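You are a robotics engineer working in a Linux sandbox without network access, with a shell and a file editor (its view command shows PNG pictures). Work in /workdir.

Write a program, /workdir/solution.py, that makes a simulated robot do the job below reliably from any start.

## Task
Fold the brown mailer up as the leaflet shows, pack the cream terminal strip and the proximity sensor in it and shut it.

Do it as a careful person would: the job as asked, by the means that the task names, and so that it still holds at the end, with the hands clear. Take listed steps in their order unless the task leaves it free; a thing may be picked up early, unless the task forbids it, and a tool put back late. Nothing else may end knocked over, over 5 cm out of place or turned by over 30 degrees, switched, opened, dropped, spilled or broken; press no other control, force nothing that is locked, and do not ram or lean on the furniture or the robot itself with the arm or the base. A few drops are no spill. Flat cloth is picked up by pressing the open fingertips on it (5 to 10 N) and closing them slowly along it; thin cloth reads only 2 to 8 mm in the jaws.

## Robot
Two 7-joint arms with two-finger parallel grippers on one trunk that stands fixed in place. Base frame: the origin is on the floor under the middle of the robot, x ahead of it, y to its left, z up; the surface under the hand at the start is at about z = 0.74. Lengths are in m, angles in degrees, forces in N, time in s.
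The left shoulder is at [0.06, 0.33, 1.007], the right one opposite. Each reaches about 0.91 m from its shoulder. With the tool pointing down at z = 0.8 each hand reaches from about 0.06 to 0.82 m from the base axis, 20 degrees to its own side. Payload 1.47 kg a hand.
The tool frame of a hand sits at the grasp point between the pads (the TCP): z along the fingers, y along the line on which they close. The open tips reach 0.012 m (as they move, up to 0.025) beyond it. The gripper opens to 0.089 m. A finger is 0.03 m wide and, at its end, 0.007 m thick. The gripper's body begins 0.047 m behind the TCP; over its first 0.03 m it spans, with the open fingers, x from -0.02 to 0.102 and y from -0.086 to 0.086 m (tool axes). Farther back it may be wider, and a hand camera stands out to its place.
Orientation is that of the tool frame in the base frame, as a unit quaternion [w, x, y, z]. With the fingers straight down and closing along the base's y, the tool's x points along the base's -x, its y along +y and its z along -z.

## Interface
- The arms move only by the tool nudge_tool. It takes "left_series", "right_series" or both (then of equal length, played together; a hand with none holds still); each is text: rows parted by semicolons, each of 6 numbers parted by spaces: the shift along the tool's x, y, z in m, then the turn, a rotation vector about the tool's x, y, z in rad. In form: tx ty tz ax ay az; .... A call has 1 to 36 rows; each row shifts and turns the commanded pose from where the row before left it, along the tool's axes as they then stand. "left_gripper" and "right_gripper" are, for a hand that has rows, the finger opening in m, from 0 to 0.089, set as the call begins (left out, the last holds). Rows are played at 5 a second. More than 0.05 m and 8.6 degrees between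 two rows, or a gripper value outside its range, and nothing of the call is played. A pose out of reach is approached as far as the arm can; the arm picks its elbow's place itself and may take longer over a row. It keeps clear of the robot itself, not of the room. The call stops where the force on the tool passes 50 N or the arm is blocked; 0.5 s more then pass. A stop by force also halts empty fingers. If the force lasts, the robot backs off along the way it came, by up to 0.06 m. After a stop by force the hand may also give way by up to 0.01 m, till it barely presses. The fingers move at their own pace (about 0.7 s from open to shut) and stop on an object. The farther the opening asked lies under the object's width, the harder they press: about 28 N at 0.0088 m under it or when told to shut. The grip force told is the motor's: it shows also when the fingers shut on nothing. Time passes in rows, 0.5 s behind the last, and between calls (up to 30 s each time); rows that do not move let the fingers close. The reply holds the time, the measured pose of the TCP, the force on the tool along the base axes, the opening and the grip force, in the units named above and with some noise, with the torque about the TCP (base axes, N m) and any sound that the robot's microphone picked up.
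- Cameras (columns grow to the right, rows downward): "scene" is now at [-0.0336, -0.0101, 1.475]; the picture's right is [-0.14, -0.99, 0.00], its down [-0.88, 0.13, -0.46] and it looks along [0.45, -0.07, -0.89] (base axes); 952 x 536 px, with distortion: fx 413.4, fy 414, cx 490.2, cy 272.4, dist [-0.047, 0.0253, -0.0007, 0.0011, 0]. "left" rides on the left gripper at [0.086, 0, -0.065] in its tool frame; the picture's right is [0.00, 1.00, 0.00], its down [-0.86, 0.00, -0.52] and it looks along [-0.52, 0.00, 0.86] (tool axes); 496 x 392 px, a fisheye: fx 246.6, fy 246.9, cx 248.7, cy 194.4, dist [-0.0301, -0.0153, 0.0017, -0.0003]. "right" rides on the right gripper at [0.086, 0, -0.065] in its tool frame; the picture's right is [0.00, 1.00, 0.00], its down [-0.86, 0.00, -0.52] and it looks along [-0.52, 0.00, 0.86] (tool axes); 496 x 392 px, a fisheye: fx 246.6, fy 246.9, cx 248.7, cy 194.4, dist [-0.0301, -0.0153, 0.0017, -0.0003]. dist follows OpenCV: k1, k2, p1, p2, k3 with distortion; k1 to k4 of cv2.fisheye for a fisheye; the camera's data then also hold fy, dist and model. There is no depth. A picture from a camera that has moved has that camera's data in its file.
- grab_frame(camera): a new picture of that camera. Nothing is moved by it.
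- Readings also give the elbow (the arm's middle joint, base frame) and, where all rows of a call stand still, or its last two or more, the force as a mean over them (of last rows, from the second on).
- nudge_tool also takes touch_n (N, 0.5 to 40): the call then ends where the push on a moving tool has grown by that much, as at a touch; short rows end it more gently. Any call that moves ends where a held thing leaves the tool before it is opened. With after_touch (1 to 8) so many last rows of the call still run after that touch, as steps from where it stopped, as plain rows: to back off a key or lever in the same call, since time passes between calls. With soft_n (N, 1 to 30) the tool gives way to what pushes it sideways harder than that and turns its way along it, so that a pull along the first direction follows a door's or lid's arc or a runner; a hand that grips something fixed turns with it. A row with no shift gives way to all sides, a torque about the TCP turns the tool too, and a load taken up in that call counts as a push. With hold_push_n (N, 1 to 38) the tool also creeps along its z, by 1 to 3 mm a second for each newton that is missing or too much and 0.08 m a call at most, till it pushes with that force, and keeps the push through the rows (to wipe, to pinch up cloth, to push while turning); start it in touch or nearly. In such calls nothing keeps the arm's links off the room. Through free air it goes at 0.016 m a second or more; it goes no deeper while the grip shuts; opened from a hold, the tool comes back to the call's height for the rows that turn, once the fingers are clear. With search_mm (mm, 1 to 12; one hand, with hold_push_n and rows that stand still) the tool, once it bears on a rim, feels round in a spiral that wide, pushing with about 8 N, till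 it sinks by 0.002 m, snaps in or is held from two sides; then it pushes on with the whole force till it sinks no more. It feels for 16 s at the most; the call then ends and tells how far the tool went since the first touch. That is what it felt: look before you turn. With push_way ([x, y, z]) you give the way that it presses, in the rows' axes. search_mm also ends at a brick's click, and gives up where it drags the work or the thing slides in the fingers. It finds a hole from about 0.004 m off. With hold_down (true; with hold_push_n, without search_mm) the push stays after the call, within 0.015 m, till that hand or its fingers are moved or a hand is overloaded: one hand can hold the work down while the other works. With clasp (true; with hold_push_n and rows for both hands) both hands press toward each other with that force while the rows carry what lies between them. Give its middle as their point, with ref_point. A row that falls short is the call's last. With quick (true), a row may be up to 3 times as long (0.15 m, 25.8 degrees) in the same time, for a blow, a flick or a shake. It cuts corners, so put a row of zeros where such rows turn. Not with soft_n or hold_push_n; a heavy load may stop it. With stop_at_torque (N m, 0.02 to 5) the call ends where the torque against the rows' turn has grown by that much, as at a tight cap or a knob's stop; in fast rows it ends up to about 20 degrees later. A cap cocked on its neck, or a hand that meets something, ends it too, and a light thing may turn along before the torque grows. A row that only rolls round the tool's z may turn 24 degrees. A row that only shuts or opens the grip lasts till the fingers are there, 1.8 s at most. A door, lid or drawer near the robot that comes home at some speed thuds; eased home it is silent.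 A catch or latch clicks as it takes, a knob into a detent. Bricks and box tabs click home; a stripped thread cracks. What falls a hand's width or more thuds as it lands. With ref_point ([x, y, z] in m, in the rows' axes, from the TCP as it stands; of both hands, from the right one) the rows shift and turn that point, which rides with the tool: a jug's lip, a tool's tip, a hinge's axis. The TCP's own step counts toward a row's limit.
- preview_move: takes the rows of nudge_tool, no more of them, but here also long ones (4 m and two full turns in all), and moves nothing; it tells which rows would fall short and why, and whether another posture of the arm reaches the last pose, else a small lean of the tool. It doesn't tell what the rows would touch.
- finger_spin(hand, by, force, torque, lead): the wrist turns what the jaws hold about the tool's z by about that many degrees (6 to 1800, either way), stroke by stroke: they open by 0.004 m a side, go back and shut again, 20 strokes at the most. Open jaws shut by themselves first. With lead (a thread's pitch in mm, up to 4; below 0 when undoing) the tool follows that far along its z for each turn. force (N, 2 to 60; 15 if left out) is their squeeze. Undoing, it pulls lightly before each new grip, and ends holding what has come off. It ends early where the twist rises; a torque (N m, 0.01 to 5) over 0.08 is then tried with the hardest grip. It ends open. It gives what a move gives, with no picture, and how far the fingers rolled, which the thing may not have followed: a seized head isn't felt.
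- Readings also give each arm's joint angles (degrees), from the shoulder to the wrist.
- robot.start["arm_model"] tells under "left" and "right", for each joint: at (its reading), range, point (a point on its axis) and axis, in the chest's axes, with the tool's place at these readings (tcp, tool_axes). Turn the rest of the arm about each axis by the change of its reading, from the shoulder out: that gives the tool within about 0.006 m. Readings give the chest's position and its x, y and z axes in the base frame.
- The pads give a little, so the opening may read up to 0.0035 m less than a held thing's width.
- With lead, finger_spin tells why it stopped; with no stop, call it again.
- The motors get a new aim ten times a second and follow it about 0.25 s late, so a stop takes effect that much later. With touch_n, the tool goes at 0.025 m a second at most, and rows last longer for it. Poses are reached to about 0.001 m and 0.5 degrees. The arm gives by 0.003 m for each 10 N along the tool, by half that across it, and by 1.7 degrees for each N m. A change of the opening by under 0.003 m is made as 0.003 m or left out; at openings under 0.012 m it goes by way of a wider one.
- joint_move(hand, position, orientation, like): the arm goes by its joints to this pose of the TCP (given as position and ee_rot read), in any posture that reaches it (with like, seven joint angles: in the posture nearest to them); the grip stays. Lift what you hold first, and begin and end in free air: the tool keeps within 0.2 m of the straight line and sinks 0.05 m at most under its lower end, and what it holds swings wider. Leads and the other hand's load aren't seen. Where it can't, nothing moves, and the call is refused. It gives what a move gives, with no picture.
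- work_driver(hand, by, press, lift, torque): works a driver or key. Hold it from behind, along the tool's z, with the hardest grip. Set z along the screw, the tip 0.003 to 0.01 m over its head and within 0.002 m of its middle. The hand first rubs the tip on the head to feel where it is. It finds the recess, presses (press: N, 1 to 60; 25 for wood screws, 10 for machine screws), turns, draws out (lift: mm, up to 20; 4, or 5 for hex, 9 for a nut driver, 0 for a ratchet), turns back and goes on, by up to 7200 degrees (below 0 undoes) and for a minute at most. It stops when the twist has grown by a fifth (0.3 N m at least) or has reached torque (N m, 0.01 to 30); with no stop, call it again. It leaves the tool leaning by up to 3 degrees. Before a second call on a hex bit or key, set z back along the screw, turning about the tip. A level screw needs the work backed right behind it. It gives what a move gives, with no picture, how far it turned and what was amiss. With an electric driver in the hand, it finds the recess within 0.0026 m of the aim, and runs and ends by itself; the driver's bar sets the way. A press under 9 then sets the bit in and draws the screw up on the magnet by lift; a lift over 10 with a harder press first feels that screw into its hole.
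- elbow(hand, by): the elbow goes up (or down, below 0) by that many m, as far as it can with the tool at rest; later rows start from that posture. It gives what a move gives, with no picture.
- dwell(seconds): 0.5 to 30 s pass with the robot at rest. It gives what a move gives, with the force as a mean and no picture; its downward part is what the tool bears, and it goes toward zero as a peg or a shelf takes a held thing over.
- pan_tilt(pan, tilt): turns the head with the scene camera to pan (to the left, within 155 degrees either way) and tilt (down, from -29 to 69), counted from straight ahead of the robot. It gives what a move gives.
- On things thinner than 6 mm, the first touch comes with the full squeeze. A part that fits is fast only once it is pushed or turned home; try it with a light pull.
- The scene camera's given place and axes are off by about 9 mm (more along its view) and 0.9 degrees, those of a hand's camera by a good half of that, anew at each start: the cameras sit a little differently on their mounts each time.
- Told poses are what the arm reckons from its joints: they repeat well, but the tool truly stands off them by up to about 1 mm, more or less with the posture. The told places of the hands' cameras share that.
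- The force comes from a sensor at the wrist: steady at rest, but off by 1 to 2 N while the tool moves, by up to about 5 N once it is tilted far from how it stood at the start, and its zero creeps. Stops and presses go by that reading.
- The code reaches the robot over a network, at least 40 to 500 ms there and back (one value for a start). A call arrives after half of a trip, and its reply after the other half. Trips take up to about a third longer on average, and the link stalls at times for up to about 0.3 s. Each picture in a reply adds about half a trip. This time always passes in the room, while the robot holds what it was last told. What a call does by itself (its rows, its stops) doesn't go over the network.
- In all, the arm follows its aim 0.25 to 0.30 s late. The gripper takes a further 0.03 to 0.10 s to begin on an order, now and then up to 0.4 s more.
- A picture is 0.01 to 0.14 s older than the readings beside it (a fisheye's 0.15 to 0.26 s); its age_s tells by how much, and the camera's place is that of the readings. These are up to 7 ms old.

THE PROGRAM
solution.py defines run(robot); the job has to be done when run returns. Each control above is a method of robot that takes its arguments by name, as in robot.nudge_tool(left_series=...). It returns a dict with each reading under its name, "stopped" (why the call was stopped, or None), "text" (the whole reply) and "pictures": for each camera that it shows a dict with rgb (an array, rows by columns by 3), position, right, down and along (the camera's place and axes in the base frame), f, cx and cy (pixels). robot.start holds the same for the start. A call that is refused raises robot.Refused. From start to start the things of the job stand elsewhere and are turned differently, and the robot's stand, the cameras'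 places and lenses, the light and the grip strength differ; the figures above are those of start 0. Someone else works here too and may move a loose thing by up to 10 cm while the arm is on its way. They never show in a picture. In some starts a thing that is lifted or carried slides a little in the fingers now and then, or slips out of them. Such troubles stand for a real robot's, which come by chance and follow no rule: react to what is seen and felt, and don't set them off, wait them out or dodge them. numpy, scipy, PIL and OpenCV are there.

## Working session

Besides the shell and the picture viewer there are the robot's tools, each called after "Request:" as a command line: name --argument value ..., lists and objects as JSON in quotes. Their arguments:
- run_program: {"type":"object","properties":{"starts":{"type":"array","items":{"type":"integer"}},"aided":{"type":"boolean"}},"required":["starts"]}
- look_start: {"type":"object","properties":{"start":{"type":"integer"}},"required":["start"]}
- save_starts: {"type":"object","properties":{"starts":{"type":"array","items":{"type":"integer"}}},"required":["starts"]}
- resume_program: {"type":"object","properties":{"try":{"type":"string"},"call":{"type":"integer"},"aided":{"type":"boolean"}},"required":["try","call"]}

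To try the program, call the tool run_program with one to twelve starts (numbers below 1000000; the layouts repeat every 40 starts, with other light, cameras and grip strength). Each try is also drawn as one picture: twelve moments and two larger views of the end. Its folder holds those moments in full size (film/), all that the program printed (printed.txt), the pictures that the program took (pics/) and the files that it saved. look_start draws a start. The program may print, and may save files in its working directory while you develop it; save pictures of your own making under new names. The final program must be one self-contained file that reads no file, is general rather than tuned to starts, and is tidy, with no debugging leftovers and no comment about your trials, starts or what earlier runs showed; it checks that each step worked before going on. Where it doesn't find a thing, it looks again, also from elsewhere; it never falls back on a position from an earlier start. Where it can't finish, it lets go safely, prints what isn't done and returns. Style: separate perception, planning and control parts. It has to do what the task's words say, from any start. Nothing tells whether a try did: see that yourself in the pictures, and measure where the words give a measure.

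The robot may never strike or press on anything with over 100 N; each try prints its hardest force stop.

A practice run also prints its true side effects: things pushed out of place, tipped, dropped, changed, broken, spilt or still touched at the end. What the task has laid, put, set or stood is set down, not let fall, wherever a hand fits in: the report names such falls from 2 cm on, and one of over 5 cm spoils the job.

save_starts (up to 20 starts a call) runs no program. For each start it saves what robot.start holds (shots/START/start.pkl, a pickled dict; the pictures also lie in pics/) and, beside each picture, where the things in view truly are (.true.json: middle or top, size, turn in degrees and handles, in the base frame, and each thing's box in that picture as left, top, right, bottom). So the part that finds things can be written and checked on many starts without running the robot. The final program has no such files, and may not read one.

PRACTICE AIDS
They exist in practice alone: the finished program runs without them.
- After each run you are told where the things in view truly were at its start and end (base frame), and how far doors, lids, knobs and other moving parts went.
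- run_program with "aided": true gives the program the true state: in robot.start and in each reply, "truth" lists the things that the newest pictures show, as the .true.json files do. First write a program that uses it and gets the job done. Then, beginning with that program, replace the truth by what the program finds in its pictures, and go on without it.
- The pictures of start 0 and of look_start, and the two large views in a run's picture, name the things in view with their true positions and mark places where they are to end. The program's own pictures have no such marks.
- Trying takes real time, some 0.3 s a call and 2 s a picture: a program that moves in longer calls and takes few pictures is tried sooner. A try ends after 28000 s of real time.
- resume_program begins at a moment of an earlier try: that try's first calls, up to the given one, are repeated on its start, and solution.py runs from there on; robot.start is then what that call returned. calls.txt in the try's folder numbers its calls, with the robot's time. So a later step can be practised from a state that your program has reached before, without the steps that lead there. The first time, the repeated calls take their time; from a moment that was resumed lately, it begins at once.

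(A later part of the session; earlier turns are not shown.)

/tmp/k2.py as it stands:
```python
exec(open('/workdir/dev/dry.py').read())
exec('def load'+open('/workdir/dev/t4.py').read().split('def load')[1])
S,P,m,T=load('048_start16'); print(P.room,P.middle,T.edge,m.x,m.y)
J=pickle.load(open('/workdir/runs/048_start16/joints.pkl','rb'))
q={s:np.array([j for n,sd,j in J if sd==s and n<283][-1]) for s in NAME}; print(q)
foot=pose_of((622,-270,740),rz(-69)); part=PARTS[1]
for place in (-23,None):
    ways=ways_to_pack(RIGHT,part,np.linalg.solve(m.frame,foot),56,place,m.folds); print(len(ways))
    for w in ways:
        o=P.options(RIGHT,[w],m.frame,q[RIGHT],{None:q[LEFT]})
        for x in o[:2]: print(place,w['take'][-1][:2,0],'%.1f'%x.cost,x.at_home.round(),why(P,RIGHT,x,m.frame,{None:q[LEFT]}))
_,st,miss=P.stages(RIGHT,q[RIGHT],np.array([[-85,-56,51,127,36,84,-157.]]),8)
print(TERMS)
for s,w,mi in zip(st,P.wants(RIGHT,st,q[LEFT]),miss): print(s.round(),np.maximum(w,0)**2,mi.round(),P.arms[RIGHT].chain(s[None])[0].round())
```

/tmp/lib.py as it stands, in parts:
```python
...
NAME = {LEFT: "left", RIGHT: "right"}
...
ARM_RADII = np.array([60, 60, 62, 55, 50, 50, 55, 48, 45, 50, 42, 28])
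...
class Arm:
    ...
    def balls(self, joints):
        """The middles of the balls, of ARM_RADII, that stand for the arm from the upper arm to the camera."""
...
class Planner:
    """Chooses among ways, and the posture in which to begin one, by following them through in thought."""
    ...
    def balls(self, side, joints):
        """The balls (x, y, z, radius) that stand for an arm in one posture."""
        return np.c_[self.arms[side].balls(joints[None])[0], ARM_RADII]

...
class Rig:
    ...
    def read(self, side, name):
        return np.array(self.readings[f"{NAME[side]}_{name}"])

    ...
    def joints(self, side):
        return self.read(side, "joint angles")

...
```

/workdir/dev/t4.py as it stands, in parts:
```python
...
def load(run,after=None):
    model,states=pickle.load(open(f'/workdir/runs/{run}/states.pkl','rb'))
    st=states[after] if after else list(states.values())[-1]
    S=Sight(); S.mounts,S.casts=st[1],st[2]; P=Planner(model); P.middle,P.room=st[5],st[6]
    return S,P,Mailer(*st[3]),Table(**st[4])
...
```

```bash
cd /workdir; sed -n 331,660p src/g_job.py; cat dev/hook.py
```

```text
        rig, clicks = self.rig, self.rig.clicks
        trip = self.set_out(side, ways_to_roll_in(side), 0)
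        self.raise_side_wall(trip, holder)
        rig.move(side, trip.poses("over")[:1], ROLL_IN[0][0])
        trip.go("over", step=6)
        rig.wait(SET_TIME)
        for (opening, *_), pose in zip(ROLL_IN, trip.poses("roll")):
            rig.move(side, [pose], opening, step=4)
        self.flatten_side_wall(trip, clicks)
        trip.grip(22)
        rig.move(side, trip.poses("clear")[:1])
        trip.go("clear", grip=0)
        trip.touch("press", 20)
        self.let_go(trip)
        return rig.clicks > clicks

    def lock_side_wall(self, side, holder):
        name = NAME[side]
        if not any(self.roll_in(side, holder) for _ in range(TRIES)):
            raise Failed(f"the {name} side wall does not click home")
        self.expect({f"{name} outer": 90, f"{name} top": 85, f"{name} inner": 94, "front": 89, "back": 90,
                     f"{name} front ear": 90, f"{name} back ear": 90})

    def fold_sides(self):
        near = LEFT if self.mailer.y >= 0 else RIGHT
        self.let_go(self.fold_ears(-near), 36)
        self.expect({"front": 85})
        former = self.fold_ears(near)
        holder = self.pinch(near, lambda: ways_to_pinch_tuck(near, self.mailer.folds["back"]), 70,
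                            lambda: ways_to_roll_in(-near))
        self.let_go(former, 36)
        self.expect({"front": 85, "back": 91})
        self.find_mailer()
        self.lock_side_wall(-near, holder)
        self.let_go(holder, 50)
        self.loose = ("lid",)
        holder = self.pinch_front(-near, lambda: ways_to_roll_in(near))
        self.lock_side_wall(near, holder)
        self.let_go(holder, 36)
        self.find_mailer()

    def overview(self):
        """The head's view, and the tints of the table where neither the mailer nor the arms hide it."""
        view, arms = self.look("scene"), np.vstack([self.planner.balls(side, self.rig.joints(side)) for side in NAME])
        return view, self.sight.tints_past(view, self.mailer, arms)

    def find_part(self, part, earlier):
        """Looks for a part on the table: with the head, with the hands, at last where the earlier tints have changed."""
        sight, (view, tints) = self.sight, self.overview()
        foot = sight.part_on_table(view, part, self.mailer, WITHIN_REACH)
        for side in (part.side, -part.side):
            if foot is None:
                trip = self.set_out(side, ways_to_scan(side), FULL_OPENING)
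                for leg in trip.way:
                    if foot is None:
                        trip.go(leg, step=40)
                        around = Plan.around(self.rig.pose(side)[:, 3], 340, 2.0)
                        foot = sight.part_on_table(self.look(NAME[side]), part, self.mailer, around)
                self.go_home(side)
        if foot is None:
            likely = newly_grey(tints, earlier) * (WITHIN_REACH.points(0)[..., 0] > self.table.edge)
            foot = sight.part_on_table(view, part, self.mailer, WITHIN_REACH, likely)
        if foot is None:
            raise Failed(f"the {part.name} is not found")
        return foot

    def make_room(self, foot):
        """Slides the mailer away from a part on the table that lies too near it."""
        shift = shift_away_from(np.linalg.solve(self.mailer.frame, foot))
        if shift:
            trip = self.pinch_front(LEFT if shift > 0 else RIGHT, lambda: None)
            trip.frame = trip.frame @ pose_of((0, shift, 0))
            trip.go("set", step=10)
            self.mailer = replace(self.mailer, x=trip.frame[0, 3], y=trip.frame[1, 3])
            self.let_go(trip, 36)
            self.stand_by()
            self.find_mailer()

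    def reach_for(self, part, foot, confirmed):
        """Brings a hand over a part and, if that lies on the table, looks at it again from there.

        On the table it is the hand on the part's side, so that nothing is carried past the lid.
        Gives the trip that the hand is on, or None if the part is no longer near where it was.
        A place that two searches have confirmed holds good even if the hand's camera cannot make the part out.
        """
        frame, inside = self.mailer.frame, part in self.packed
        sides = NAME if inside else [LEFT if np.linalg.solve(frame, foot)[1, 3] > 0 else RIGHT]
        opening = part.width + (11 if inside else 28)

        def ways(side, place, foot):
            return ways_to_pack(side, part, np.linalg.solve(frame, foot), opening, place, self.mailer.folds)

        def cost(side, place):
            return least_cost(self.options(side, ways(side, place, foot), frame)) + 8 * (place is None)

        side, place = min(product(sides, (place_for(part, self.packed), None)), key=lambda choice: cost(*choice))
        trip = self.set_out(side, ways(side, place, foot), opening)
        trip.go("hover", step=30)
        if inside:
            return trip
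        plan, aim_now = Plan.around(foot[:, 3], 120, 1.0), self.rig.aims[side]
        likely = within(plan.points(0), foot, part.length / 2 + 20, part.width / 2 + 15)
        foot = self.sight.part_on_table(self.look(NAME[side]), part, self.mailer, plan, likely)
        if foot is None and confirmed:
            return trip
        for way in [] if foot is None else ways(side, place, foot):
            if sum(gap(frame @ way["hover"][-1], aim_now)) < 45:
                return Trip(self.rig, side, way, frame)
        self.withdraw(side)
        return None

    def withdraw(self, side):
        """Takes a hand straight up to above the lid, and home."""
        pose = self.rig.pose(side)
        self.rig.settle(side)
        self.rig.move(side, [shifted(pose, (0, 0, max(0, TABLE_Z + 270 - pose[2, 3])))])
        self.go_home(side)

    def carry(self, part, side, poses):
        """Carries a part through poses and tells whether it is still held."""
        self.rig.play(side, densify(self.rig.aims[side], poses, 14, 6))
        return holds(part, self.rig.opening(side))

    def release(self, side):
        self.rig.grip(side, min(self.rig.opening(side) + 9, FULL_OPENING))
        self.carrier = None

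    def lay_in(self, part, trip):
        """Takes a part and sets it down in the mailer; tells whether it got there without being lost.

        A part that sits askew in the jaws, or does not go in, is put aside.
        """
        rig, side = self.rig, trip.side
        over, grasp = trip.poses("take")
        rig.move(side, trip.poses("hover")[-1:])
        rig.touch(side, [over, grasp], 6, step=5)
        if gap(rig.pose(side), grasp)[0] > 8 or not holds(part, trip.grip(0)):
            return False
        self.carrier = side
        if not self.carry(part, side, trip.poses("lift", "bring")):
            return False
        self.find_mailer()
        overhang = self.sight.overhang(self.look(NAME[side]), rig.pose(side) @ np.linalg.inv(grasp_of(part)))
        offset = 0 if overhang is None else overhang - part.length / 2
        trip.frame = self.mailer.frame
        if "carry" in trip.way and abs(offset) < 18:
            trip.frame = self.mailer.frame @ pose_of((offset, 0, 0))
            if not self.carry(part, side, trip.poses("carry")):
                return False
            height = trip.touch("lower", 3)
            if not holds(part, rig.opening(side)):
                return False
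            if height is None or height < 35:
                self.release(side)
                trip.go("leave", step=12)
                return True
            self.carry(part, side, trip.poses("carry"))
        if self.carry(part, side, trip.poses("put aside")[:1]):
            trip.touch("put aside", 3)
        return False

    def look_inside(self, side, parts):
        self.find_mailer()
        self.stand_by()
        self.set_out(side, ways_to_look_inside(side), FULL_OPENING).go("view", step=40)
        self.packed = self.sight.parts_in_mailer(self.look(NAME[side]), parts, self.mailer)
        self.go_home(side)

    def pack_part(self, part, earlier):
        """Packs a part. If it falls into the mailer, or lies in the way there, it is taken up and laid anew."""
        foot = None
        for _ in range(2 * TRIES):
            self.find_mailer()
            inside, former = part in self.packed, foot
            if inside:
                foot = self.mailer.frame @ self.packed[part]
            else:
                foot = self.find_part(part, earlier)
                self.make_room(foot)
            trip = self.reach_for(part, foot, former is not None and gap(former, foot)[0] < 10)
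            if trip:
                laid = self.lay_in(part, trip)
                if not laid:
                    self.release(trip.side)
                self.withdraw(trip.side)
                self.look_inside(trip.side, PARTS[:PARTS.index(part) + 1])
                if (laid or inside) and part in self.packed and lies_clear(part, self.packed[part]):
                    return
        raise Failed(f"the {part.name} does not get into the mailer")

    def pack(self):
        _, earlier = self.overview()
        for part in PARTS:
            self.pack_part(part, earlier)

    def fold_wing(self, side):
        """Folds a wing against the lid and keeps it squeezed there."""
        rig = self.rig
        for _ in range(TRIES):
            trip = self.set_out(side, ways_to_fold_wing(side), WING_OPENING)
            rig.move(side, trip.poses("bend")[:1], step=30)
            trip.go("bend", step=12)
            for (opening, _), pose in zip(WING_SQUEEZE, trip.poses("squeeze")):
                rig.move(side, [pose], opening, step=5)
            if holds_doubled_card(trip.grip(0)):
                self.expect({f"{NAME[side]} wing": 170})
                return trip
            self.let_go(trip, WING_OPENING)
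            self.find_mailer()
        raise Failed(f"the {NAME[side]} wing does not fold")

    def hold_wall_top(self, side):
        return self.hold_down(side, lambda: ways_to_hold_wall_top(side), 12, 6, lambda: ways_to_lower_lid(-side))

    def leave_wing(self, trip):
        self.let_go(trip, 24)
        self.expect({f"{NAME[trip.side]} wing": 103})

    def fold_flaps(self):
        """Folds the wings and the tuck; one hand always keeps the mailer in its place."""
        self.find_mailer()
        near = self.better_hand(ways_to_lower_lid, ways_to_hold_wall_top)
        tuck = self.pinch(near, lambda: ways_to_fold_tuck(near, self.mailer.folds), 44, lambda: ways_to_fold_wing(-near))
        self.expect({**UPRIGHT, "lid": 0})
        self.find_mailer()
        first = self.fold_wing(-near)
        tuck.go("bend")
        self.rig.wait(SET_TIME)
        if not holds_card(self.rig.opening(near)):
            raise Failed("the tuck has slipped from the fingers")
        tuck.go("ease")
        self.let_go(tuck, 30)
        self.expect({"tuck": 70})
        self.find_mailer()
        second = self.fold_wing(near)
        self.leave_wing(first)
        self.holder = self.hold_wall_top(-near)
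        self.leave_wing(second)

    def lower_lid(self, side):
        """Lowers the lid with the tuck bent in; an arm that gets stuck on the way begins again on another."""
        for leans in (STRADDLE_LEANS, STRADDLE_LEANS[1:2], STRADDLE_LEANS[::2]):
            self.find_mailer()
            trip = self.set_out(side, ways_to_lower_lid(side, max(0, self.mailer.folds["lid"] - 4), leans), STRADDLE_OPENING)
            trip.go("approach")
            trip.go("bend", step=8)
            with suppress(Failed):
                trip.go("lower", step=8)
                return trip
            trip.grip(STRADDLE_OPENING + 20)
            self.withdraw(side)
            self.expect({"lid": 30})
        raise Failed("the lid does not come down")

    def tuck_in(self, holder):
        """Gets the tuck inside, and the hand that held the mailer takes the lid over. Gives that hand's trip."""
        rig, side = self.rig, -holder.side
        trip = self.lower_lid(side)
        presser = Trip(rig, -side, ways_to_press_lid(-side)[0], trip.frame)
        rig.settle(-side)
        rig.move(-side, [shifted(rig.aims[-side], (0, 0, 15))])
        presser.go("approach")
        presser.go("take over", step=4)
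        self.let_go(trip, STRADDLE_OPENING + 12)
        return presser

    def measure_lid(self):
        """Looks at the lid from both sides and gives how far it is down."""
        self.find_mailer()
        for side in NAME:
            self.set_out(side, ways_to_look_at_lid(side), FULL_OPENING).go("view", step=40)
        for _ in range(2):
            self.find_mailer(NAME)
        for side in NAME:
            self.go_home(side)
        return self.mailer.folds["lid"]

    def shut(self):
        side = self.holder.side
        presser = self.tuck_in(self.holder)
        for force in (10, 16, 22):
            presser.touch("press", force)
            self.rig.wait(SET_TIME)
            self.let_go(presser)
            self.expect({"lid": 86, "tuck": 92, "left wing": 95, "right wing": 95})
            lid = self.measure_lid()
            if lid > SHUT:
                return
            if lid < TUCKED_IN - 8:
                presser = self.tuck_in(self.hold_wall_top(side))
            else:
                presser = self.set_out(side, ways_to_press_lid(side), 0)
                presser.go("approach")
                presser.go("take over", step=4)
        self.let_go(presser)
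        raise Failed("the lid does not stay shut")

    def give_up(self):
        """Sets down what is carried, lets go and takes both hands clear."""
        rig = self.rig
        for side in NAME:
            with suppress(Failed):
                rig.settle(side)
                if side == self.carrier:
                    rig.touch(side, [shifted(rig.aims[side], (0, 0, TABLE_Z + 25 - rig.aims[side][2, 3]))], 3)
                rig.grip(side, min(rig.opening(side) + 20, FULL_OPENING))
                if rig.aims[side][2, 3] < TABLE_Z + 270:
                    rig.move(side, [rig.aims[side] @ pose_of((0, 0, -50))])
                self.withdraw(side)


def run(robot):
    job = Job(robot)
    steps = [("find the blank", job.survey), ("fold the front wall up", job.raise_front_wall),
             ("fold the back wall up", job.raise_back_wall), ("fold the ears and the side walls in", job.fold_sides),
             ("pack the parts", job.pack), ("fold the wings and the tuck", job.fold_flaps), ("shut the lid", job.shut)]
    for number, (_, step) in enumerate(steps):
        try:
            step()
        except Failed as failure:
            job.give_up()
            print(f"Stopped: {failure}. Not done: {'; '.join(what for what, _ in steps[number:])}.")
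            return
    print("The mailer is folded, packed and shut.")


# ---- dev only
import pickle, sys, time, base64, traceback
np.set_printoptions(suppress=True, precision=1, linewidth=200)
SHORT = {'front wall':'F','back wall':'B','left front ear':'lfe','right front ear':'rfe','left back ear':'lbe','right back ear':'rbe','left outer wall':'lo','right outer wall':'ro','left wall top':'lt','right wall top':'rt','left inner wall':'li','right inner wall':'ri','lid':'lid','left lid wing':'lw','right lid wing':'rw','tuck flap':'tuck'}
class D: job = None; lines = []; truth = {}; states = {}; shown = {}; n = 0; base = 0; pics = []; joints = []
def log(*a): D.lines.append(' '.join(str(v) for v in a))
def take(rep):
    for t in rep.get('truth') or []: D.truth[t['name']] = t
def tstate(full=False):
    m = D.truth.get('brown mailer')
    if not m: return ''
    s = 'T(%.0f %.0f z%.0f y%.1f t%.0f)' % (1000 * m['centre'][0], 1000 * m['centre'][1], 1000 * m['centre'][2] - 741, (m['yaw'] + 180) % 180 - 90, m['tilt'])
    for k, v in SHORT.items():
        t = D.truth.get('brown mailer ' + k)
        if t and (abs(t['now'] - D.shown.get(v, 0)) > 1.5 or (full and abs(t['now']) > 1.5)):
            s += ' %s=%.0f' % (v, t['now']); D.shown[v] = t['now']
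    for k in ('cream terminal strip', 'proximity sensor'):
        t = D.truth.get(k)
        if t and (np.abs(np.array(t['centre']) - D.shown.get(k, 0)).max() > .0025):
            s += ' %s(%.0f %.0f z%.0f y%.0f t%.0f)' % (k.split()[-1], *(1000 * np.array(t['centre']) - (0, 0, 740)), t['yaw'], t['tilt']); D.shown[k] = np.array(t['centre'])
    return s
def where():
    names = []
    f = sys._getframe(2)
    while f and len(names) < 9:
        me = f.f_locals.get('self')
        if isinstance(me, Trip) and f.f_code.co_name in ('go', 'touch'): names.append('+'.join(f.f_locals.get('legs') or [f.f_locals.get('leg')]))
        elif isinstance(me, Job): names.append(f.f_code.co_name); break
        f = f.f_back
    return '/'.join(reversed(names))
_call = Rig.call
def call(self, control, **a):
    try: r = _call(self, control, **a)
    except Failed as f: log('REFUSED', f); raise
    finally: D.n += 1
    take(self.readings)
    side = LEFT if ('left_series' in a or a.get('hand') == 'left') else RIGHT if ('right_series' in a or a.get('hand') == 'right') else getattr(D, 'side', LEFT)
    D.side = side
    p = self.pose(side); tip = apply(p, (0, 0, finger_length(min(self.opening(side), 89))))
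    fr = D.job.mailer.frame if D.job and D.job.mailer else np.eye(4)
    heard = [l for l in self.readings['text'].splitlines() if l.startswith('heard')]
    log('%3d %5.0fs %-26s %s %-4s p%s o%.1f f%s' % (D.base + D.n, self.readings['time_s'], where(), NAME[side][0], control[:4], apply(np.linalg.inv(fr), tip), self.opening(side), fr[:3, :3].T @ self.force(side)), tstate(), ('STOP ' + str(r)[:60]) if r else '', *heard)
    D.joints.append((D.base + D.n, side, self.joints(side).round().tolist()))
    if 'out of reach' in self.readings['text']: log('       REACH', self.joints(LEFT), self.joints(RIGHT), [l for l in self.readings['text'].splitlines() if 'reach' in l])
    return r
Rig.call = call
def picture(self, camera):
    rep = self.robot.grab_frame(camera=camera); D.n += 1; take(rep)
    D.pics.append((D.base + D.n, camera, {k: (cv2.imencode('.jpg', np.asarray(v), [1, 97, cv2.IMWRITE_JPEG_SAMPLING_FACTOR, cv2.IMWRITE_JPEG_SAMPLING_FACTOR_444])[1] if k == 'rgb' else v) for k, v in rep['pictures'][camera].items()}, dict(D.truth), D.job.mailer, where(), {s: (self.pose(s), self.opening(s)) for s in NAME}))
    return rep['pictures'][camera]
Rig.picture = picture
_find = Job.find_mailer
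def find(self, *a, **k):
    t = time.process_time(); r = _find(self, *a, **k); m = self.mailer; T = D.truth.get('brown mailer')
    err = ' err(%.1f %.1f %.1f)' % (m.x - 1000 * T['centre'][0], m.y - 1000 * T['centre'][1], m.yaw - ((T['yaw'] + 180) % 180 - 90)) if T else ''
    log('%3d    FIND %.1f %.1f %.1f moved %.1f%s ag %.2f cpu %.1f' % (D.base + D.n, m.x, m.y, m.yaw, r, err, D.ag, time.process_time() - t), ' '.join('%s=%.0f' % (c, m.folds[c]) for c in self.loose), tstate())
    return r
Job.find_mailer = find
_ag = Sight.agreement
def ag(self, *a):
    D.ag = _ag(self, *a); return D.ag
Sight.agreement = ag
_opt = Job.options
def options(self, side, ways, *a, **k):
    t = time.process_time(); o = _opt(self, side, ways, *a, **k)
    if o: log('       PLAN', NAME[side], 'way', [w is o[0].way for w in ways].index(True), 'cost %.1f' % o[0].cost, o[0].at_home.round(), 'cpu %.1f' % (time.process_time() - t))
    return o
Job.options = options
_mp = match_part
def match_part(image, plan, part, least, shade=np.asarray, ground=0.0):
    scores = []; mm = cv2.minMaxLoc
    def spy(a): r = mm(a); scores.append(r[1]); return r
    cv2.minMaxLoc = spy
    try: f = _mp(image, plan, part, -9, shade, ground)
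    finally: cv2.minMaxLoc = mm
    r = (max(scores[-11:]), f[0, 3], f[1, 3], np.degrees(np.arctan2(f[1, 0], f[0, 0]))); T = [t for k, t in D.truth.items() if k.endswith(part.name)]
    err = ' err(%.1f %.1f %.1f)' % (r[1] - 1000 * T[0]['centre'][0], r[2] - 1000 * T[0]['centre'][1], (r[3] - T[0]['yaw'] + 90) % 180 - 90) if T else ''
    log('       PART', part.name, shade.__name__, 'score %.2f at %.0f %.0f %.0f' % r, err, 'local', apply(np.linalg.inv(D.job.mailer.frame), (r[1], r[2], 740))[:2])
    return f if r[0] > least else None
_oh = Sight.overhang
def oh(self, view, grip):
    r = _oh(self, view, grip); T = [apply(np.linalg.inv(grip), 1000 * np.array(t['centre'])) for k, t in D.truth.items() if k.endswith(('strip', 'sensor'))]
    log('       OVERHANG', r, min(T, key=np.linalg.norm) if T else ''); return r
Sight.overhang = oh
def wrap(name):
    f = getattr(Job, name)
    def g(self, *a, **k):
        if name in SKIP: return
        log('==', name, a); r = f(self, *a, **k)
        m = self.mailer
        D.states[name] = (D.base + D.n, self.sight.mounts, self.sight.casts, (m.x, m.y, m.yaw, m.folds), vars(self.table), self.planner.middle, self.planner.room)
        log('== done', name, 'call', D.base + D.n, tstate(True))
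        if name == UNTIL: raise Failed('dev stop')
        return r
    setattr(Job, name, g)
STEPS = [n for n in ('survey', 'raise_front_wall', 'raise_back_wall', 'fold_sides', 'pack', 'fold_flaps', 'shut') if hasattr(Job, n)]
SKIP = STEPS[:STEPS.index(AFTER) + 1] if AFTER else []
for n in STEPS: wrap(n)
_init = Job.__init__
def init(self, robot):
    if AFTER:
        model, st = pickle.loads(base64.b64decode(STATE))
        robot.start.update({k: v for k, v in model.items() if k not in robot.start or k == 'arm_model'})
    _init(self, robot); D.job = self; take(robot.start)
    D.model = {k: robot.start[k] for k in ('arm_model', 'chest position', 'chest axes')}
    if AFTER:
        D.base, self.sight.mounts, self.sight.casts, m, t, self.planner.middle, self.planner.room = st
        self.mailer, self.table = Mailer(*m), Table(**t); self.loose = ('back',) if 'wall' in AFTER else () if AFTER == 'survey' else ('lid',)
Job.__init__ = init
_run = run
def run(robot):
    try: _run(robot)
    except Exception: log(traceback.format_exc()); print(traceback.format_exc()[-600:])
    finally:
        open('log.txt', 'w').write('\n'.join(D.lines) + '\n')
        pickle.dump((D.model, D.states), open('states.pkl', 'wb'))
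        pickle.dump([(n, c, p, t, m and (m.x, m.y, m.yaw, m.folds), w, h) for n, c, p, t, m, w, h in D.pics], open('pics.pkl', 'wb'))
        pickle.dump(D.joints, open('joints.pkl', 'wb'))
```

```bash
cd /workdir; cat dev/dry.py; echo -----; cat dev/lidall.py; echo -----; cat dev/p296.py; echo ----; cat dev/k1.py; echo ----; cat dev/k2.py; echo ----; cat dev/sweep.py; ls runs | tail -30; nproc
```

```text
"""Kinematic dry run of the job's planning on a fake robot."""
import pickle,json,glob,time,sys,copy
exec(''.join(open(f).read() for f in sorted(glob.glob('/workdir/src/[a-z]_*.py'))))
np.set_printoptions(suppress=True,precision=1,linewidth=200)
def truth(n):
    T={}
    for f in glob.glob(f'/workdir/shots/{n}/pics/*.true.json'):
        d=json.load(open(f))
        for t in (d if isinstance(d,list) else d.get('things',d)): T[t['name']]=t
    return T
class Fake:
    class Refused(Exception): pass
    def __init__(s,n):
        s.start=pickle.load(open(f'/workdir/shots/{n}/start.pkl','rb')); s.arms={k:Arm(s.start,k) for k in NAME}
        s.q={k:np.array(s.start[NAME[k]+'_joint angles']) for k in NAME}; s.miss=0; s.start.update(s.reply())
    def pose(s,k):
        p,R,_,_=s.arms[k].chain(s.q[k][None]); return pose_of(p[0],R[0])
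    def reply(s,stopped=None):
        r={'stopped':stopped,'text':'heard: click'}
        for k,n in NAME.items():
            P=s.pose(k); x,y,z,w=Rotation.from_matrix(P[:3,:3]).as_quat()
            r.update({n+'_position':P[:3,3]/1000,n+'_ee_rot':[w,x,y,z],n+'_opening':.003,n+'_wrist_force':np.random.randn(3),n+'_joint angles':s.q[k].copy()})
        return r
    def nudge_tool(s,touch_n=None,**a):
        for k,n in NAME.items():
            if n+'_series' in a:
                P=s.pose(k); rows=a[n+'_series'].split(';')
                for row in rows[:max(1,len(rows)-2)] if touch_n else rows:
                    v=np.array(row.split(),float); P=P@pose_of(1000*v[:3],Rotation.from_rotvec(v[3:]).as_matrix())
                    q,miss=s.arms[k].solve(s.q[k][None],P,5); s.q[k]=q[0]; s.watch(k,miss[0])
        return s.reply('touch' if touch_n and touch_n!=8 else None)
    def watch(s,k,miss):
        if not hasattr(s,'P'): return
        w=s.P.wants(k,s.q[k][None],s.q[-k])[0]
        for t,v in (('other',45-12*w[1]),('body',50-25*w[0]),('limit',20-8*w[4]),('fold',8-3*w[7]),('miss',-miss)):
            if v<s.worst.get(t,(1e9,))[0]: s.worst[t]=(v,s.tag)
    def joint_move(s,hand,position,orientation,like):
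        k=LEFT if hand=='left' else RIGHT; q=np.array(like); p,R,_,_=s.arms[k].chain(q[None])
        s.q[k]=s.arms[k].solve(q[None]+(np.random.uniform(-6,6),0,0,0,0,0,0),pose_of(p[0],R[0]),5)[0][0]; return s.reply()
    def preview_move(s,**a): return {'text':'','stopped':None}
    def dwell(s,**a): return s.reply()
    pan_tilt=dwell
holds_card=lambda *a: True
holds=lambda *a: True
TERMS='body other room height limit elbow wrist fold'.split()
def why(P,side,option,frame,others):
    """The worst term of each kind along an option's way."""
    arm=P.arms[side]; q=option.at_home[None]; other=others[None]; p0,R0,_,_=arm.chain(q); pose=pose_of(p0[0],R0[0]); out={}
    for name,leg in option.way.items():
        other=others.get(name,other)
        for p in densify(pose,[frame@x for x in leg],40,10):
            q,miss=arm.solve(q,p,3); w=np.r_[P.wants(side,q,other)[0],np.sqrt(2*miss[0])]
            for t,v in zip(TERMS+['miss'],w):
                if v>out.get(t,(0.8,))[0]: out[t]=(v,name)
        pose=frame@leg[-1]
    return ' '.join('%s %.0f@%s'%(t,v*v,n) for t,(v,n) in out.items())
class Dry(Job):
    def __init__(s,n,place=None):
        s.fake=Fake(n); super().__init__(s.fake); s.T=truth(n); s.log=[]
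        m=s.T['brown mailer']; s.mailer=Mailer(1000*m['centre'][0],1000*m['centre'][1],(m['yaw']+180)%180-90)
        if place: s.mailer=Mailer(*place,{'front':85,'back':40})
        s.planner.middle=s.mailer.y; s.planner.room=(-668,756); s.table=Table(s.mailer.x-150,s.planner.room,np.zeros((0,2)),np.zeros((0,2)))
        for k in NAME: s.go_home(k)
        s.fake.P=s.planner; s.fake.worst={}; s.fake.tag=''
    def find_mailer(s,*a,**k): return 0
    def look(s,*a): return None
    def fold_ear(s,*a): super().fold_ear(*a); return True
    def options(s,*a,**k):
        s.got=super().options(*a,**k); return s.got
    def set_out(s,side,ways,opening,frame=None,**k):
        f=sys._getframe(1)
        while f.f_code.co_name in('approach','hold_down','pinch'): f=f.f_back
        other=s.rig.joints(-side); s.fake.tag=f.f_code.co_name
        try: return super().set_out(side,ways,opening,frame,**k)
        finally:
            o=s.got[0]
            s.log.append((f.f_code.co_name,NAME[side][0],[w is o.way for w in ways].index(True),o.cost,o.at_home.round(),why(s.planner,side,o,s.mailer.frame if frame is None else frame,{None:other,**(k.get('others') or {})}) if o.cost>3 else ''))
    def show(s,tag,above=4):
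        print(tag,'max %.1f'%max(l[3] for l in s.log),' '.join('%s %.0f@%s'%(t,*v) for t,v in s.fake.worst.items()),flush=True)
        for l in s.log:
            if l[3]>above: print('     %s %s way %d cost %.1f %s %s'%l,flush=True)
WORST_COST=1e9
-----
import sys,os
sys.argv=sys.argv[:1]+sys.argv[1:]
exec(open('/workdir/dev/lidchk.py').read().split("if __name__")[0])
from multiprocessing import Pool
SHAPES=[{"lid": 86, "tuck": 92, "left wing": 95, "right wing": 95}]+[{"lid": l, "tuck": 72, "left wing": 103, "right wing": 103} for l in (60,35,10)]
BOX={'front': 90, 'back': 90, 'right back ear': 90, 'right front ear': 90, 'left back ear': 90, 'left front ear': 90, 'right outer': 90, 'right top': 85, 'right inner': 94, 'left outer': 90, 'left top': 85, 'left inner': 94}
def one(d):
    cv2.setNumThreads(1)
    fs=sorted(f[:-4] for f in glob.glob(d+'/pics/*.png'))[3:]
    s=Sight(); V=lambda f: s.view(f.split('_')[-1],pic(f))
    v=V(fs[0]); m=s.fit([v],s.search(v,Mailer(450,0,0),range(-75,76,3)),30)
    m=s.fit([V(f) for f in fs[1:9]],m,30,calibrate=True,reaches=(24,12,6,3,2))
    views=[V(f) for f in fs[-6:-3]]
    if [w.camera for w in views]!=['scene','left','right']: return d+' -'
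    fit=lambda g: s.fit(views[:1],s.search(views[0],g,range(-9,10,3)),creases=('lid',))
    m=Mailer(450,0,7,{**BOX,**SHAPES[0]}); m=max((fit(replace(m,y=y)) for y in (-100,0,100)),key=lambda g:s.agreement(views[0],g))
    G=[s.fit(views,m.folded(f),creases=('lid',)) for f in SHAPES]
    C=[sum(s.cover(w,g) for w in views) for g in G]; b=int(np.argmax(C))
    return '%s best %d lid %.1f | '%(d[5:],b,G[b].folds['lid'])+' '.join('%.0f:%d'%(g.folds['lid'],c-C[0]) for g,c in zip(G,C))
if __name__=='__main__':
    ds=sorted(sum((glob.glob(f'runs/{r}_start*') for r in sys.argv[1:]),[]))
    with Pool(4) as p:
        for r in p.imap(one,ds): print(r,flush=True)
-----


def run(robot):
    import pickle
    print(robot.start['text'][:1300])
    out = {k: v for k, v in robot.start.items() if k != 'pictures'}
    out['pic'] = robot.grab_frame(camera='scene')['pictures']['scene']
    pickle.dump(out, open('state.pkl', 'wb'))
----
exec(open('/workdir/dev/dry.py').read())
rng=np.random.default_rng(int(sys.argv[1])); bad=0; N=60; costs=[]
for i in range(N):
    place=(rng.uniform(410,500),rng.uniform(-100,30),rng.choice([-6,0,6]))
    j=Dry(6,place); j.mailer=j.mailer.folded({'front':89,'back':90,**{f'{n} {k}':v for n in('left','right') for k,v in(('outer',90),('top',85),('inner',94),('front ear',90),('back ear',90))}})
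    part=PARTS[i%2]
    while True:
        foot=pose_of((rng.uniform(290,690),part.side*rng.uniform(100,540),740),rz(rng.uniform(-180,180))); l=np.linalg.solve(j.mailer.frame,foot)
        if abs(l[1,3])>170: break
    res={}
    for side,pl in product(NAME,(23*part.side,None)):
        ways=ways_to_pack(side,part,l,58,pl,j.mailer.folds); o=j.options(side,ways,j.mailer.frame); res[side,pl]=(least_cost(o)+8*(pl is None),len(ways),o)
    side=min(res,key=lambda s:res[s][0]); costs.append(res[side][0])
    if res[side][0]>6:
        o=res[side][2][0]; print(np.round(place),foot[:2,3].round(),round(np.degrees(np.arctan2(foot[1,0],foot[0,0]))),'local',l[:2,3].round(),'cost %.0f'%res[side][0],'ways',res[side][1],side,why(j.planner,side[0],o,j.mailer.frame,{None:j.rig.joints(-side[0])}))
print(np.percentile(costs,(50,80,90,100)))
for side in NAME:
  for f in (ways_to_look_inside,ways_to_look_at_lid,ways_to_press_lid,lambda s:ways_to_lower_lid(s,50)): print('%.1f'%least_cost(j.options(side,f(side),j.mailer.frame)),end=' ')
----
exec(open('/workdir/dev/dry.py').read())
rng=np.random.default_rng(int(sys.argv[1])); N=int(sys.argv[2]); costs=[]
for i in range(N):
    place=(rng.uniform(410,500),rng.uniform(-130,130),rng.choice([-6,0,6]))
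    j=Dry(6,place); j.mailer=j.mailer.folded({'front':89,'back':90,**{f'{n} {k}':v for n in('left','right') for k,v in(('outer',90),('top',85),('inner',94),('front ear',90),('back ear',90))}})
    part=PARTS[i%2]
    while True:
        foot=pose_of((rng.uniform(290,640),rng.uniform(-520,520) if i%3 else place[1]+rng.choice([-1,1])*rng.uniform(110,200),740),rz(rng.uniform(-180,180))); l=np.linalg.solve(j.mailer.frame,foot)
        c=part.corners(l)
        if abs(c[:,1]).min()>98 and abs(l[1,3])>98: break
    res={}; side=LEFT if l[1,3]>0 else RIGHT
    points = np.vstack(Mailer(0, 0, 0, j.mailer.folds).rims((CARD / 2,))) - (0, 0, TABLE_Z); points = points[points[:, 2] > 3 * CARD]
    for pl in (23*part.side,None):
        ways=ways_to_pack(side,part,l,58,pl,j.mailer.folds); o=j.options(side,ways,j.mailer.frame); res[side,pl]=(least_cost(o)+8*(pl is None),len(ways),o)
    k=min(res,key=lambda s:res[s][0]); costs.append(res[k][0]); o=res[k][2][0]; w=o.way
    f1=sum(fouls(p,58,points) for p in densify(w['hover'][0],w['take'],25,10)); f2=sum(fouls(p,58,points) for p in densify(w['take'][-1],w['lift']+w['bring'],25,10))
    if res[k][0]>8 or f1 or f2:
        print(np.round(place),foot[:2,3].round(),round(np.degrees(np.arctan2(foot[1,0],foot[0,0]))),'local',l[:2,3].round(),'cost %.0f'%res[k][0],'ways',res[k][1],k,'fouls',f1,f2)
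print(np.percentile(costs,(50,80,90,100)))
----
exec(open('/workdir/dev/dry.py').read())
holds_doubled_card=lambda *a: True
Job.measure_lid=lambda s: 90
def rest(j):
    j.raise_back_wall(); j.fold_sides(); j.fold_flaps(); j.shut()
if sys.argv[1]=='0':
  for x in map(int,sys.argv[2:]):
    for y,yaw in ((0,-8),(15,9),(-90,-7),(-90,0),(-170,-7),(90,8)):
        j=Dry(6,(x,y,yaw)); j.rig.opening=lambda side: 7.0
        j.mailer=j.mailer.folded({'lid':0})
        rest(j); j.show((x,y,yaw),6)
else:
  for n in range(int(sys.argv[2]),int(sys.argv[3])):
    j=Dry(n); m=j.mailer; j.raise_front_wall(); j.show((n,round(m.x),round(m.y),m.yaw),6)
075_start244
075_start247
075_start248
075_start249
075_start250
075_start252
075_start253
075_start255
075_start257
075_start261
076_start257
077_start257
078_start264
078_start267
078_start269
078_start275
078_start276
078_start278
078_start285
078_start286
078_start291
078_start296
078_start300
078_start303
079_start296
080_start296
080_start303
081_start303
082_start303
083_start303
2
```

```bash
cd /workdir; ls runs/080_start296 runs/081_start303 runs/083_start303; grep -n "PLAN\|go_home\|STOP" runs/080_start296/log.txt | sed -n '/pack/,$p' | tail -5; awk '/== pack/,/== done pack/' runs/080_start296/log.txt | cut -c1-190 | tail -50; cat runs/080_start296/printed.txt
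```

```text
runs/080_start296:
calls.txt
film
film.png
joints.pkl
log.txt
pics
pics.pkl
printed.txt
solution.py
states.pkl

runs/081_start303:
calls.txt
film
film.png
pics
printed.txt
solution.py

runs/083_start303:
calls.txt
film
film.png
pics
printed.txt
solution.py
249   688s lay_in                     l nudg p[161.2 333.5   4.5] o30.0 f[ 0.7 -0.6  0.9] T(514 13 z0 y8.0 t0) 
250   693s carry                      l nudg p[  3.6 251.   92.8] o30.0 f[ 0.1 -0.4  0.8] T(514 13 z0 y8.0 t0) strip(480 261 z96 y8 t0) 
251    FIND 513.6 12.2 7.9 moved 0.1 err(-0.4 -0.8 -0.1) ag 1.00 cpu 0.3 lid=1 T(514 13 z0 y8.0 t0)
252   695s look                       l dwel p[  3.9 251.1  92.6] o30.0 f[ 0.1 -0.5  0.6] T(514 13 z0 y8.0 t0) 
       OVERHANG 48.0 [-3.  -0.   8.9]
254   700s carry                      l nudg p[ 6.5 23.5 92.6] o30.0 f[ 0.1 -0.5  0.9] T(514 13 z0 y8.0 t0) strip(514 36 z96 y8 t0) 
255   708s lay_in/lower               l nudg p[ 6.9 22.7  7.7] o30.0 f[-0.2 -0.4  1.4] T(514 13 z0 y8.0 t0) strip(514 35 z11 y8 t0) STOP stopped in row 36 (left hand): the force on the tool 
256   710s release                    l nudg p[ 6.7 24.   8.4] o39.3 f[-0.1 -0.3  1. ] T(514 13 z0 y8.0 t0) 
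257   712s lay_in/leave               l nudg p[ -6.2  23.7 118.8] o39.3 f[ 0.2 -0.1  0.7] T(514 13 z0 y8.0 t0) 
258   715s withdraw                   l nudg p[ -6.   23.9 246.3] o39.3 f[ 0.6 -0.1  1. ] T(514 13 z0 y8.0 t0) 
259   718s go_home                    l nudg p[-16.7 403.8 295.3] o39.3 f[ 0.5 -0.5  0.8] T(514 13 z0 y8.0 t0) 
260    FIND 513.6 12.3 7.9 moved 0.1 err(-0.4 -0.7 -0.1) ag 1.00 cpu 0.3 lid=1 T(514 13 z0 y8.0 t0)
261   721s go_home                    l nudg p[-20.8 400.8 296.4] o39.3 f[-0.1 -0.7  1.1] T(514 13 z0 y8.0 t0) 
262   723s go_home                    r nudg p[-149.9 -323.5  296.9] o36.0 f[0.3 0.8 1.5] T(514 13 z0 y8.0 t0) 
       PLAN left way 0 cost 0.6 [ 33. -30. -35. 124. -17.  82. 103.] cpu 0.2
263   729s swing                      l join p[-48.6 400.8 295.9] o39.3 f[0.1 0.1 0.4] T(514 13 z0 y8.0 t0) 
264   730s set_out                    l nudg p[-48.7 400.8 307.3] o87.5 f[0.1 0.2 0.6] T(514 13 z0 y8.0 t0) 
265   734s look_inside/view           l nudg p[-10.9 -55.8 254.2] o87.5 f[-0.  -0.1  0.1] T(514 13 z0 y8.0 t0) 
266   735s look                       l dwel p[-11.1 -55.2 253.9] o87.5 f[-0.  -0.1  0.5] T(514 13 z0 y8.0 t0) 
       PART terminal strip detail score 0.83 at 515 34 -173  err(0.6 -0.7 -1.0) local [ 4.  21.7]
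268   740s go_home                    l nudg p[-48.4 400.1 306.9] o87.5 f[ 0.3 -0.1  0.9] T(514 13 z0 y8.0 t0) 
269    FIND 513.6 12.3 7.9 moved 0.1 err(-0.4 -0.7 -0.1) ag 1.00 cpu 0.3 lid=1 T(514 13 z0 y8.0 t0)
       PART proximity sensor asarray score 0.84 at 622 -270 -70  err(-1.5 1.0 1.0) local [  69.  -294.6]
       PLAN right way 0 cost 2.3 [ -43.  -32.   30.  129.    6.   72. -127.] cpu 0.7
       PLAN right way 0 cost 0.7 [   5.  -27.   -7.  129.  -15.   74. -108.] cpu 0.6
       PLAN right way 0 cost 2.3 [ -43.  -32.   30.  129.    6.   72. -127.] cpu 0.7
271   749s swing                      r join p[-149.9 -401.7  296.1] o36.0 f[-0.2  0.  -0.4] T(514 13 z0 y8.0 t0) 
272   751s set_out                    r nudg p[-149.9 -401.2  298.6] o56.0 f[-0.3  0.1 -0.3] T(514 13 z0 y8.0 t0) 
273   754s reach_for/hover            r nudg p[  67.5 -288.2  123.5] o56.0 f[-0.1  0.  -0.7] T(514 13 z0 y8.0 t0) 
274   755s look                       r dwel p[  67.3 -288.6  123.2] o56.0 f[-0.4  0.1 -0.8] T(514 13 z0 y8.0 t0) 
       PART proximity sensor asarray score 0.87 at 624 -271 -70  err(0.5 0.0 1.0) local [  70.9 -295.8]
276   757s lay_in                     r nudg p[  69.1 -289.8  122.9] o56.0 f[-0.1  0.3 -0.4] T(514 13 z0 y8.0 t0) 
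277   763s lay_in                     r nudg p[  69.  -291.1    7.7] o56.0 f[ 0.2  0.4 -0.8] T(514 13 z0 y8.0 t0) 
278   764s lay_in                     r nudg p[  68.9 -291.8    4.8] o27.5 f[-0.1  0.4 -0.5] T(514 13 z0 y8.0 t0) 
279   770s carry                      r nudg p[   3.3 -250.9   92.2] o27.5 f[ 0.5  0.9 -0.1] T(514 13 z0 y8.0 t0) sensor(556 -235 z99 y7 t1) 
280    FIND 513.6 12.3 7.9 moved 0.0 err(-0.4 -0.7 -0.1) ag 1.00 cpu 0.3 lid=1 T(514 13 z0 y8.0 t0)
281   772s look                       r dwel p[   3.4 -251.1   92.1] o27.5 f[0.3 1.1 0.2] T(514 13 z0 y8.0 t0) 
       OVERHANG 28.5 [ 4.5  0.3 12.4]
283   777s carry                      r nudg p[  2.7 -27.3  92. ] o27.5 f[ 0.2  0.7 -0.1] T(514 13 z0 y8.0 t0) sensor(525 -14 z99 y8 t1) 
284   785s lay_in/lower               r nudg p[  3.6 -26.7   8.1] o27.5 f[0.5 1.  0.8] T(514 13 z0 y8.0 t0) sensor(526 -13 z15 y8 t0) STOP stopped in row 36 (right hand): the force on the to
285   786s release                    r nudg p[  3.5 -26.7   8.6] o36.5 f[0.3 1.  0.3] T(514 13 z0 y8.0 t0) 
286   789s lay_in/leave               r nudg p[ -8.6 -26.1 119. ] o36.5 f[0.3 0.7 0.5] T(514 13 z0 y8.0 t0) 
287   792s withdraw                   r nudg p[ -8.5 -26.2 246.8] o36.5 f[0.1 0.7 0.5] T(514 13 z0 y8.0 t0) 
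288   794s go_home                    r nudg p[-117.1 -345.3  292. ] o36.5 f[-0.   0.6  0.1] T(514 13 z0 y8.0 t0) STOP stopped in row 10 (right hand): the arm was blocked (forearm
289   796s give_up                    l nudg p[-49.3 400.3 307. ] o87.5 f[0.  0.  0.5] T(514 13 z0 y8.0 t0) 
290   798s withdraw                   l nudg p[-49.3 400.3 306.9] o87.5 f[-0.1  0.   0.5] T(514 13 z0 y8.0 t0) 
291   799s go_home                    l nudg p[-48.9 400.6 307.8] o87.5 f[0.4 0.2 0.4] T(514 13 z0 y8.0 t0) 
292   800s give_up                    r nudg p[-118.1 -345.4  294.6] o56.5 f[0.2 1.  0.5] T(514 13 z0 y8.0 t0) 
293   801s withdraw                   r nudg p[-118.1 -345.4  294.6] o56.5 f[0.1 0.8 0.3] T(514 13 z0 y8.0 t0) 
294   803s go_home                    r nudg p[-120.8 -347.7  294.5] o56.5 f[0.5 0.6 0.6] T(514 13 z0 y8.0 t0) STOP stopped in row 1 (right hand): the arm was blocked (forearm 
Stopped: the right hand was held up: stopped in row 10 (right hand): the arm was blocked (forearm on something outside); the commanded pose is now the measured one. Not done: pack the parts; fold the wings and the tuck; shut the lid.
```

```bash
cd /workdir; python3 - <<'E'
import pickle,glob
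for d in sorted(glob.glob('runs/*_start*/states.pkl')):
    try:
        m,st=pickle.load(open(d,'rb'))
        k=list(st)[-1]
        print(d.split('/')[1], tuple(float(v) for v in st[k][-1]), end=' | ')
    except Exception as e: pass
E
```

```text
043_start6 (-760.0, 744.0) | 044_start0 (-684.0, 724.0) | 044_start16 (-668.0, 756.0) | 044_start20 (-760.0, 756.0) | 044_start6 (-760.0, 744.0) | 045_start13 (-736.0, 756.0) | 045_start16 (-668.0, 756.0) | 045_start30 (-760.0, 756.0) | 045_start6 (-760.0, 744.0) | 045_start8 (-760.0, 748.0) | 047_start13 (-736.0, 756.0) | 047_start16 (-668.0, 756.0) | 047_start20 (-760.0, 756.0) | 047_start25 (-748.0, 756.0) | 047_start6 (-760.0, 744.0) | 047_start8 (-760.0, 748.0) | 048_start16 (-668.0, 756.0) | 048_start41 (-700.0, 756.0) | 048_start42 (-760.0, 720.0) | 048_start43 (-760.0, 756.0) | 048_start6 (-760.0, 744.0) | 048_start8 (-760.0, 748.0) | 049_start44 (-740.0, 756.0) | 049_start45 (-760.0, 756.0) | 049_start47 (-760.0, 736.0) | 049_start49 (-760.0, 752.0) | 049_start50 (-736.0, 756.0) | 049_start51 (-732.0, 680.0) | 049_start52 (-760.0, 756.0) | 049_start54 (-760.0, 756.0) | 054_start49 (-760.0, 752.0) | 055_start55 (-696.0, 720.0) | 055_start57 (-760.0, 756.0) | 055_start58 (-720.0, 756.0) | 055_start59 (-760.0, 756.0) | 055_start61 (-760.0, 756.0) | 055_start62 (-716.0, 756.0) | 055_start63 (-696.0, 724.0) | 055_start64 (-760.0, 756.0) | 055_start66 (-724.0, 756.0) | 055_start67 (-760.0, 720.0) | 055_start68 (-760.0, 728.0) | 055_start69 (-728.0, 756.0) | 056_start71 (-712.0, 756.0) | 056_start72 (-760.0, 732.0) | 056_start73 (-760.0, 756.0) | 056_start74 (-728.0, 684.0) | 056_start75 (-712.0, 756.0) | 056_start76 (-760.0, 728.0) | 056_start77 (-752.0, 756.0) | 056_start78 (-740.0, 756.0) | 056_start79 (-760.0, 756.0)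 | 080_start296 (-644.0, 756.0) | 080_start303 (-652.0, 756.0) | 
```

```bash
cd /workdir; ls shots | tr '\n' ' '; python3 - <<'E'
exec(open('/workdir/dev/dry.py').read())
import collections
# measured wall clearances in all logged runs
res=[]
for f in sorted(glob.glob('runs/*_start*/joints.pkl')):
    d=f[:-10]
    try: model,st=pickle.load(open(d+'states.pkl','rb'))
    except Exception: continue
    if not st: continue
    room=st[list(st)[-1]][-1]; P=Planner(model); J=pickle.load(open(f,'rb'))
    out=[]
    for side in NAME:
        q=np.array([j for n,s,j in J if s==side]); ns=[n for n,s,j in J if s==side]
        if not len(q): continue
        b=P.arms[side].balls(q); ins=np.minimum(b[...,1]-room[0],room[1]-b[...,1])-ARM_RADII
        i,k=np.unravel_index(ins.argmin(),ins.shape); out.append((round(ins.min()),NAME[side][0],'ball',int(k),'call',ns[i],'y',round(abs(b[i,k,1])+ARM_RADII[k])))
    res.append((min(out),d[5:-1],tuple(map(float,room))))
for r in sorted(res)[:25]: print(r)
E
```

```text
0 1 10 11 12 13 14 15 16 17 18 19 2 20 21 22 23 24 25 26 27 28 29 3 30 31 32 33 34 35 36 37 38 39 4 5 6 7 8 9 ((-30, 'r', 'ball', 7, 'call', 3, 'y', 730), '048_start41', (-700.0, 756.0))
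((12, 'l', 'ball', 3, 'call', 250, 'y', 668), '049_start51', (-732.0, 680.0))
((16, 'l', 'ball', 3, 'call', 159, 'y', 704), '055_start67', (-760.0, 720.0))
((18, 'r', 'ball', 1, 'call', 295, 'y', 678), '055_start55', (-696.0, 720.0))
((18, 'r', 'ball', 9, 'call', 3, 'y', 742), '055_start57', (-760.0, 756.0))
((20, 'l', 'ball', 3, 'call', 207, 'y', 708), '055_start68', (-760.0, 728.0))
((22, 'r', 'ball', 1, 'call', 294, 'y', 622), '080_start296', (-644.0, 756.0))
((26, 'l', 'ball', 9, 'call', 1, 'y', 730), '056_start71', (-712.0, 756.0))
((28, 'r', 'ball', 3, 'call', 160, 'y', 700), '055_start69', (-728.0, 756.0))
((33, 'l', 'ball', 3, 'call', 159, 'y', 695), '056_start76', (-760.0, 728.0))
((33, 'r', 'ball', 3, 'call', 353, 'y', 679), '056_start75', (-712.0, 756.0))
((34, 'l', 'ball', 3, 'call', 253, 'y', 650), '056_start74', (-728.0, 684.0))
((34, 'r', 'ball', 3, 'call', 24, 'y', 662), '055_start63', (-696.0, 724.0))
((34, 'r', 'ball', 3, 'call', 24, 'y', 706), '049_start44', (-740.0, 756.0))
((34, 'r', 'ball', 3, 'call', 159, 'y', 690), '055_start66', (-724.0, 756.0))
((37, 'l', 'ball', 3, 'call', 196, 'y', 719), '056_start77', (-752.0, 756.0))
((37, 'l', 'ball', 3, 'call', 233, 'y', 707), '048_start6', (-760.0, 744.0))
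((37, 'l', 'ball', 3, 'call', 324, 'y', 683), '048_start42', (-760.0, 720.0))
((37, 'r', 'ball', 3, 'call', 266, 'y', 703), '056_start78', (-740.0, 756.0))
((37, 'r', 'ball', 3, 'call', 296, 'y', 683), '055_start58', (-720.0, 756.0))
((38, 'r', 'ball', 3, 'call', 163, 'y', 698), '049_start50', (-736.0, 756.0))
((39, 'l', 'ball', 3, 'call', 208, 'y', 705), '047_start6', (-760.0, 744.0))
((40, 'r', 'ball', 3, 'call', 36, 'y', 720), '055_start59', (-760.0, 756.0))
((42, 'l', 'ball', 3, 'call', 197, 'y', 714), '049_start54', (-760.0, 756.0))
((42, 'l', 'ball', 3, 'call', 198, 'y', 714), '080_start303', (-652.0, 756.0))
```

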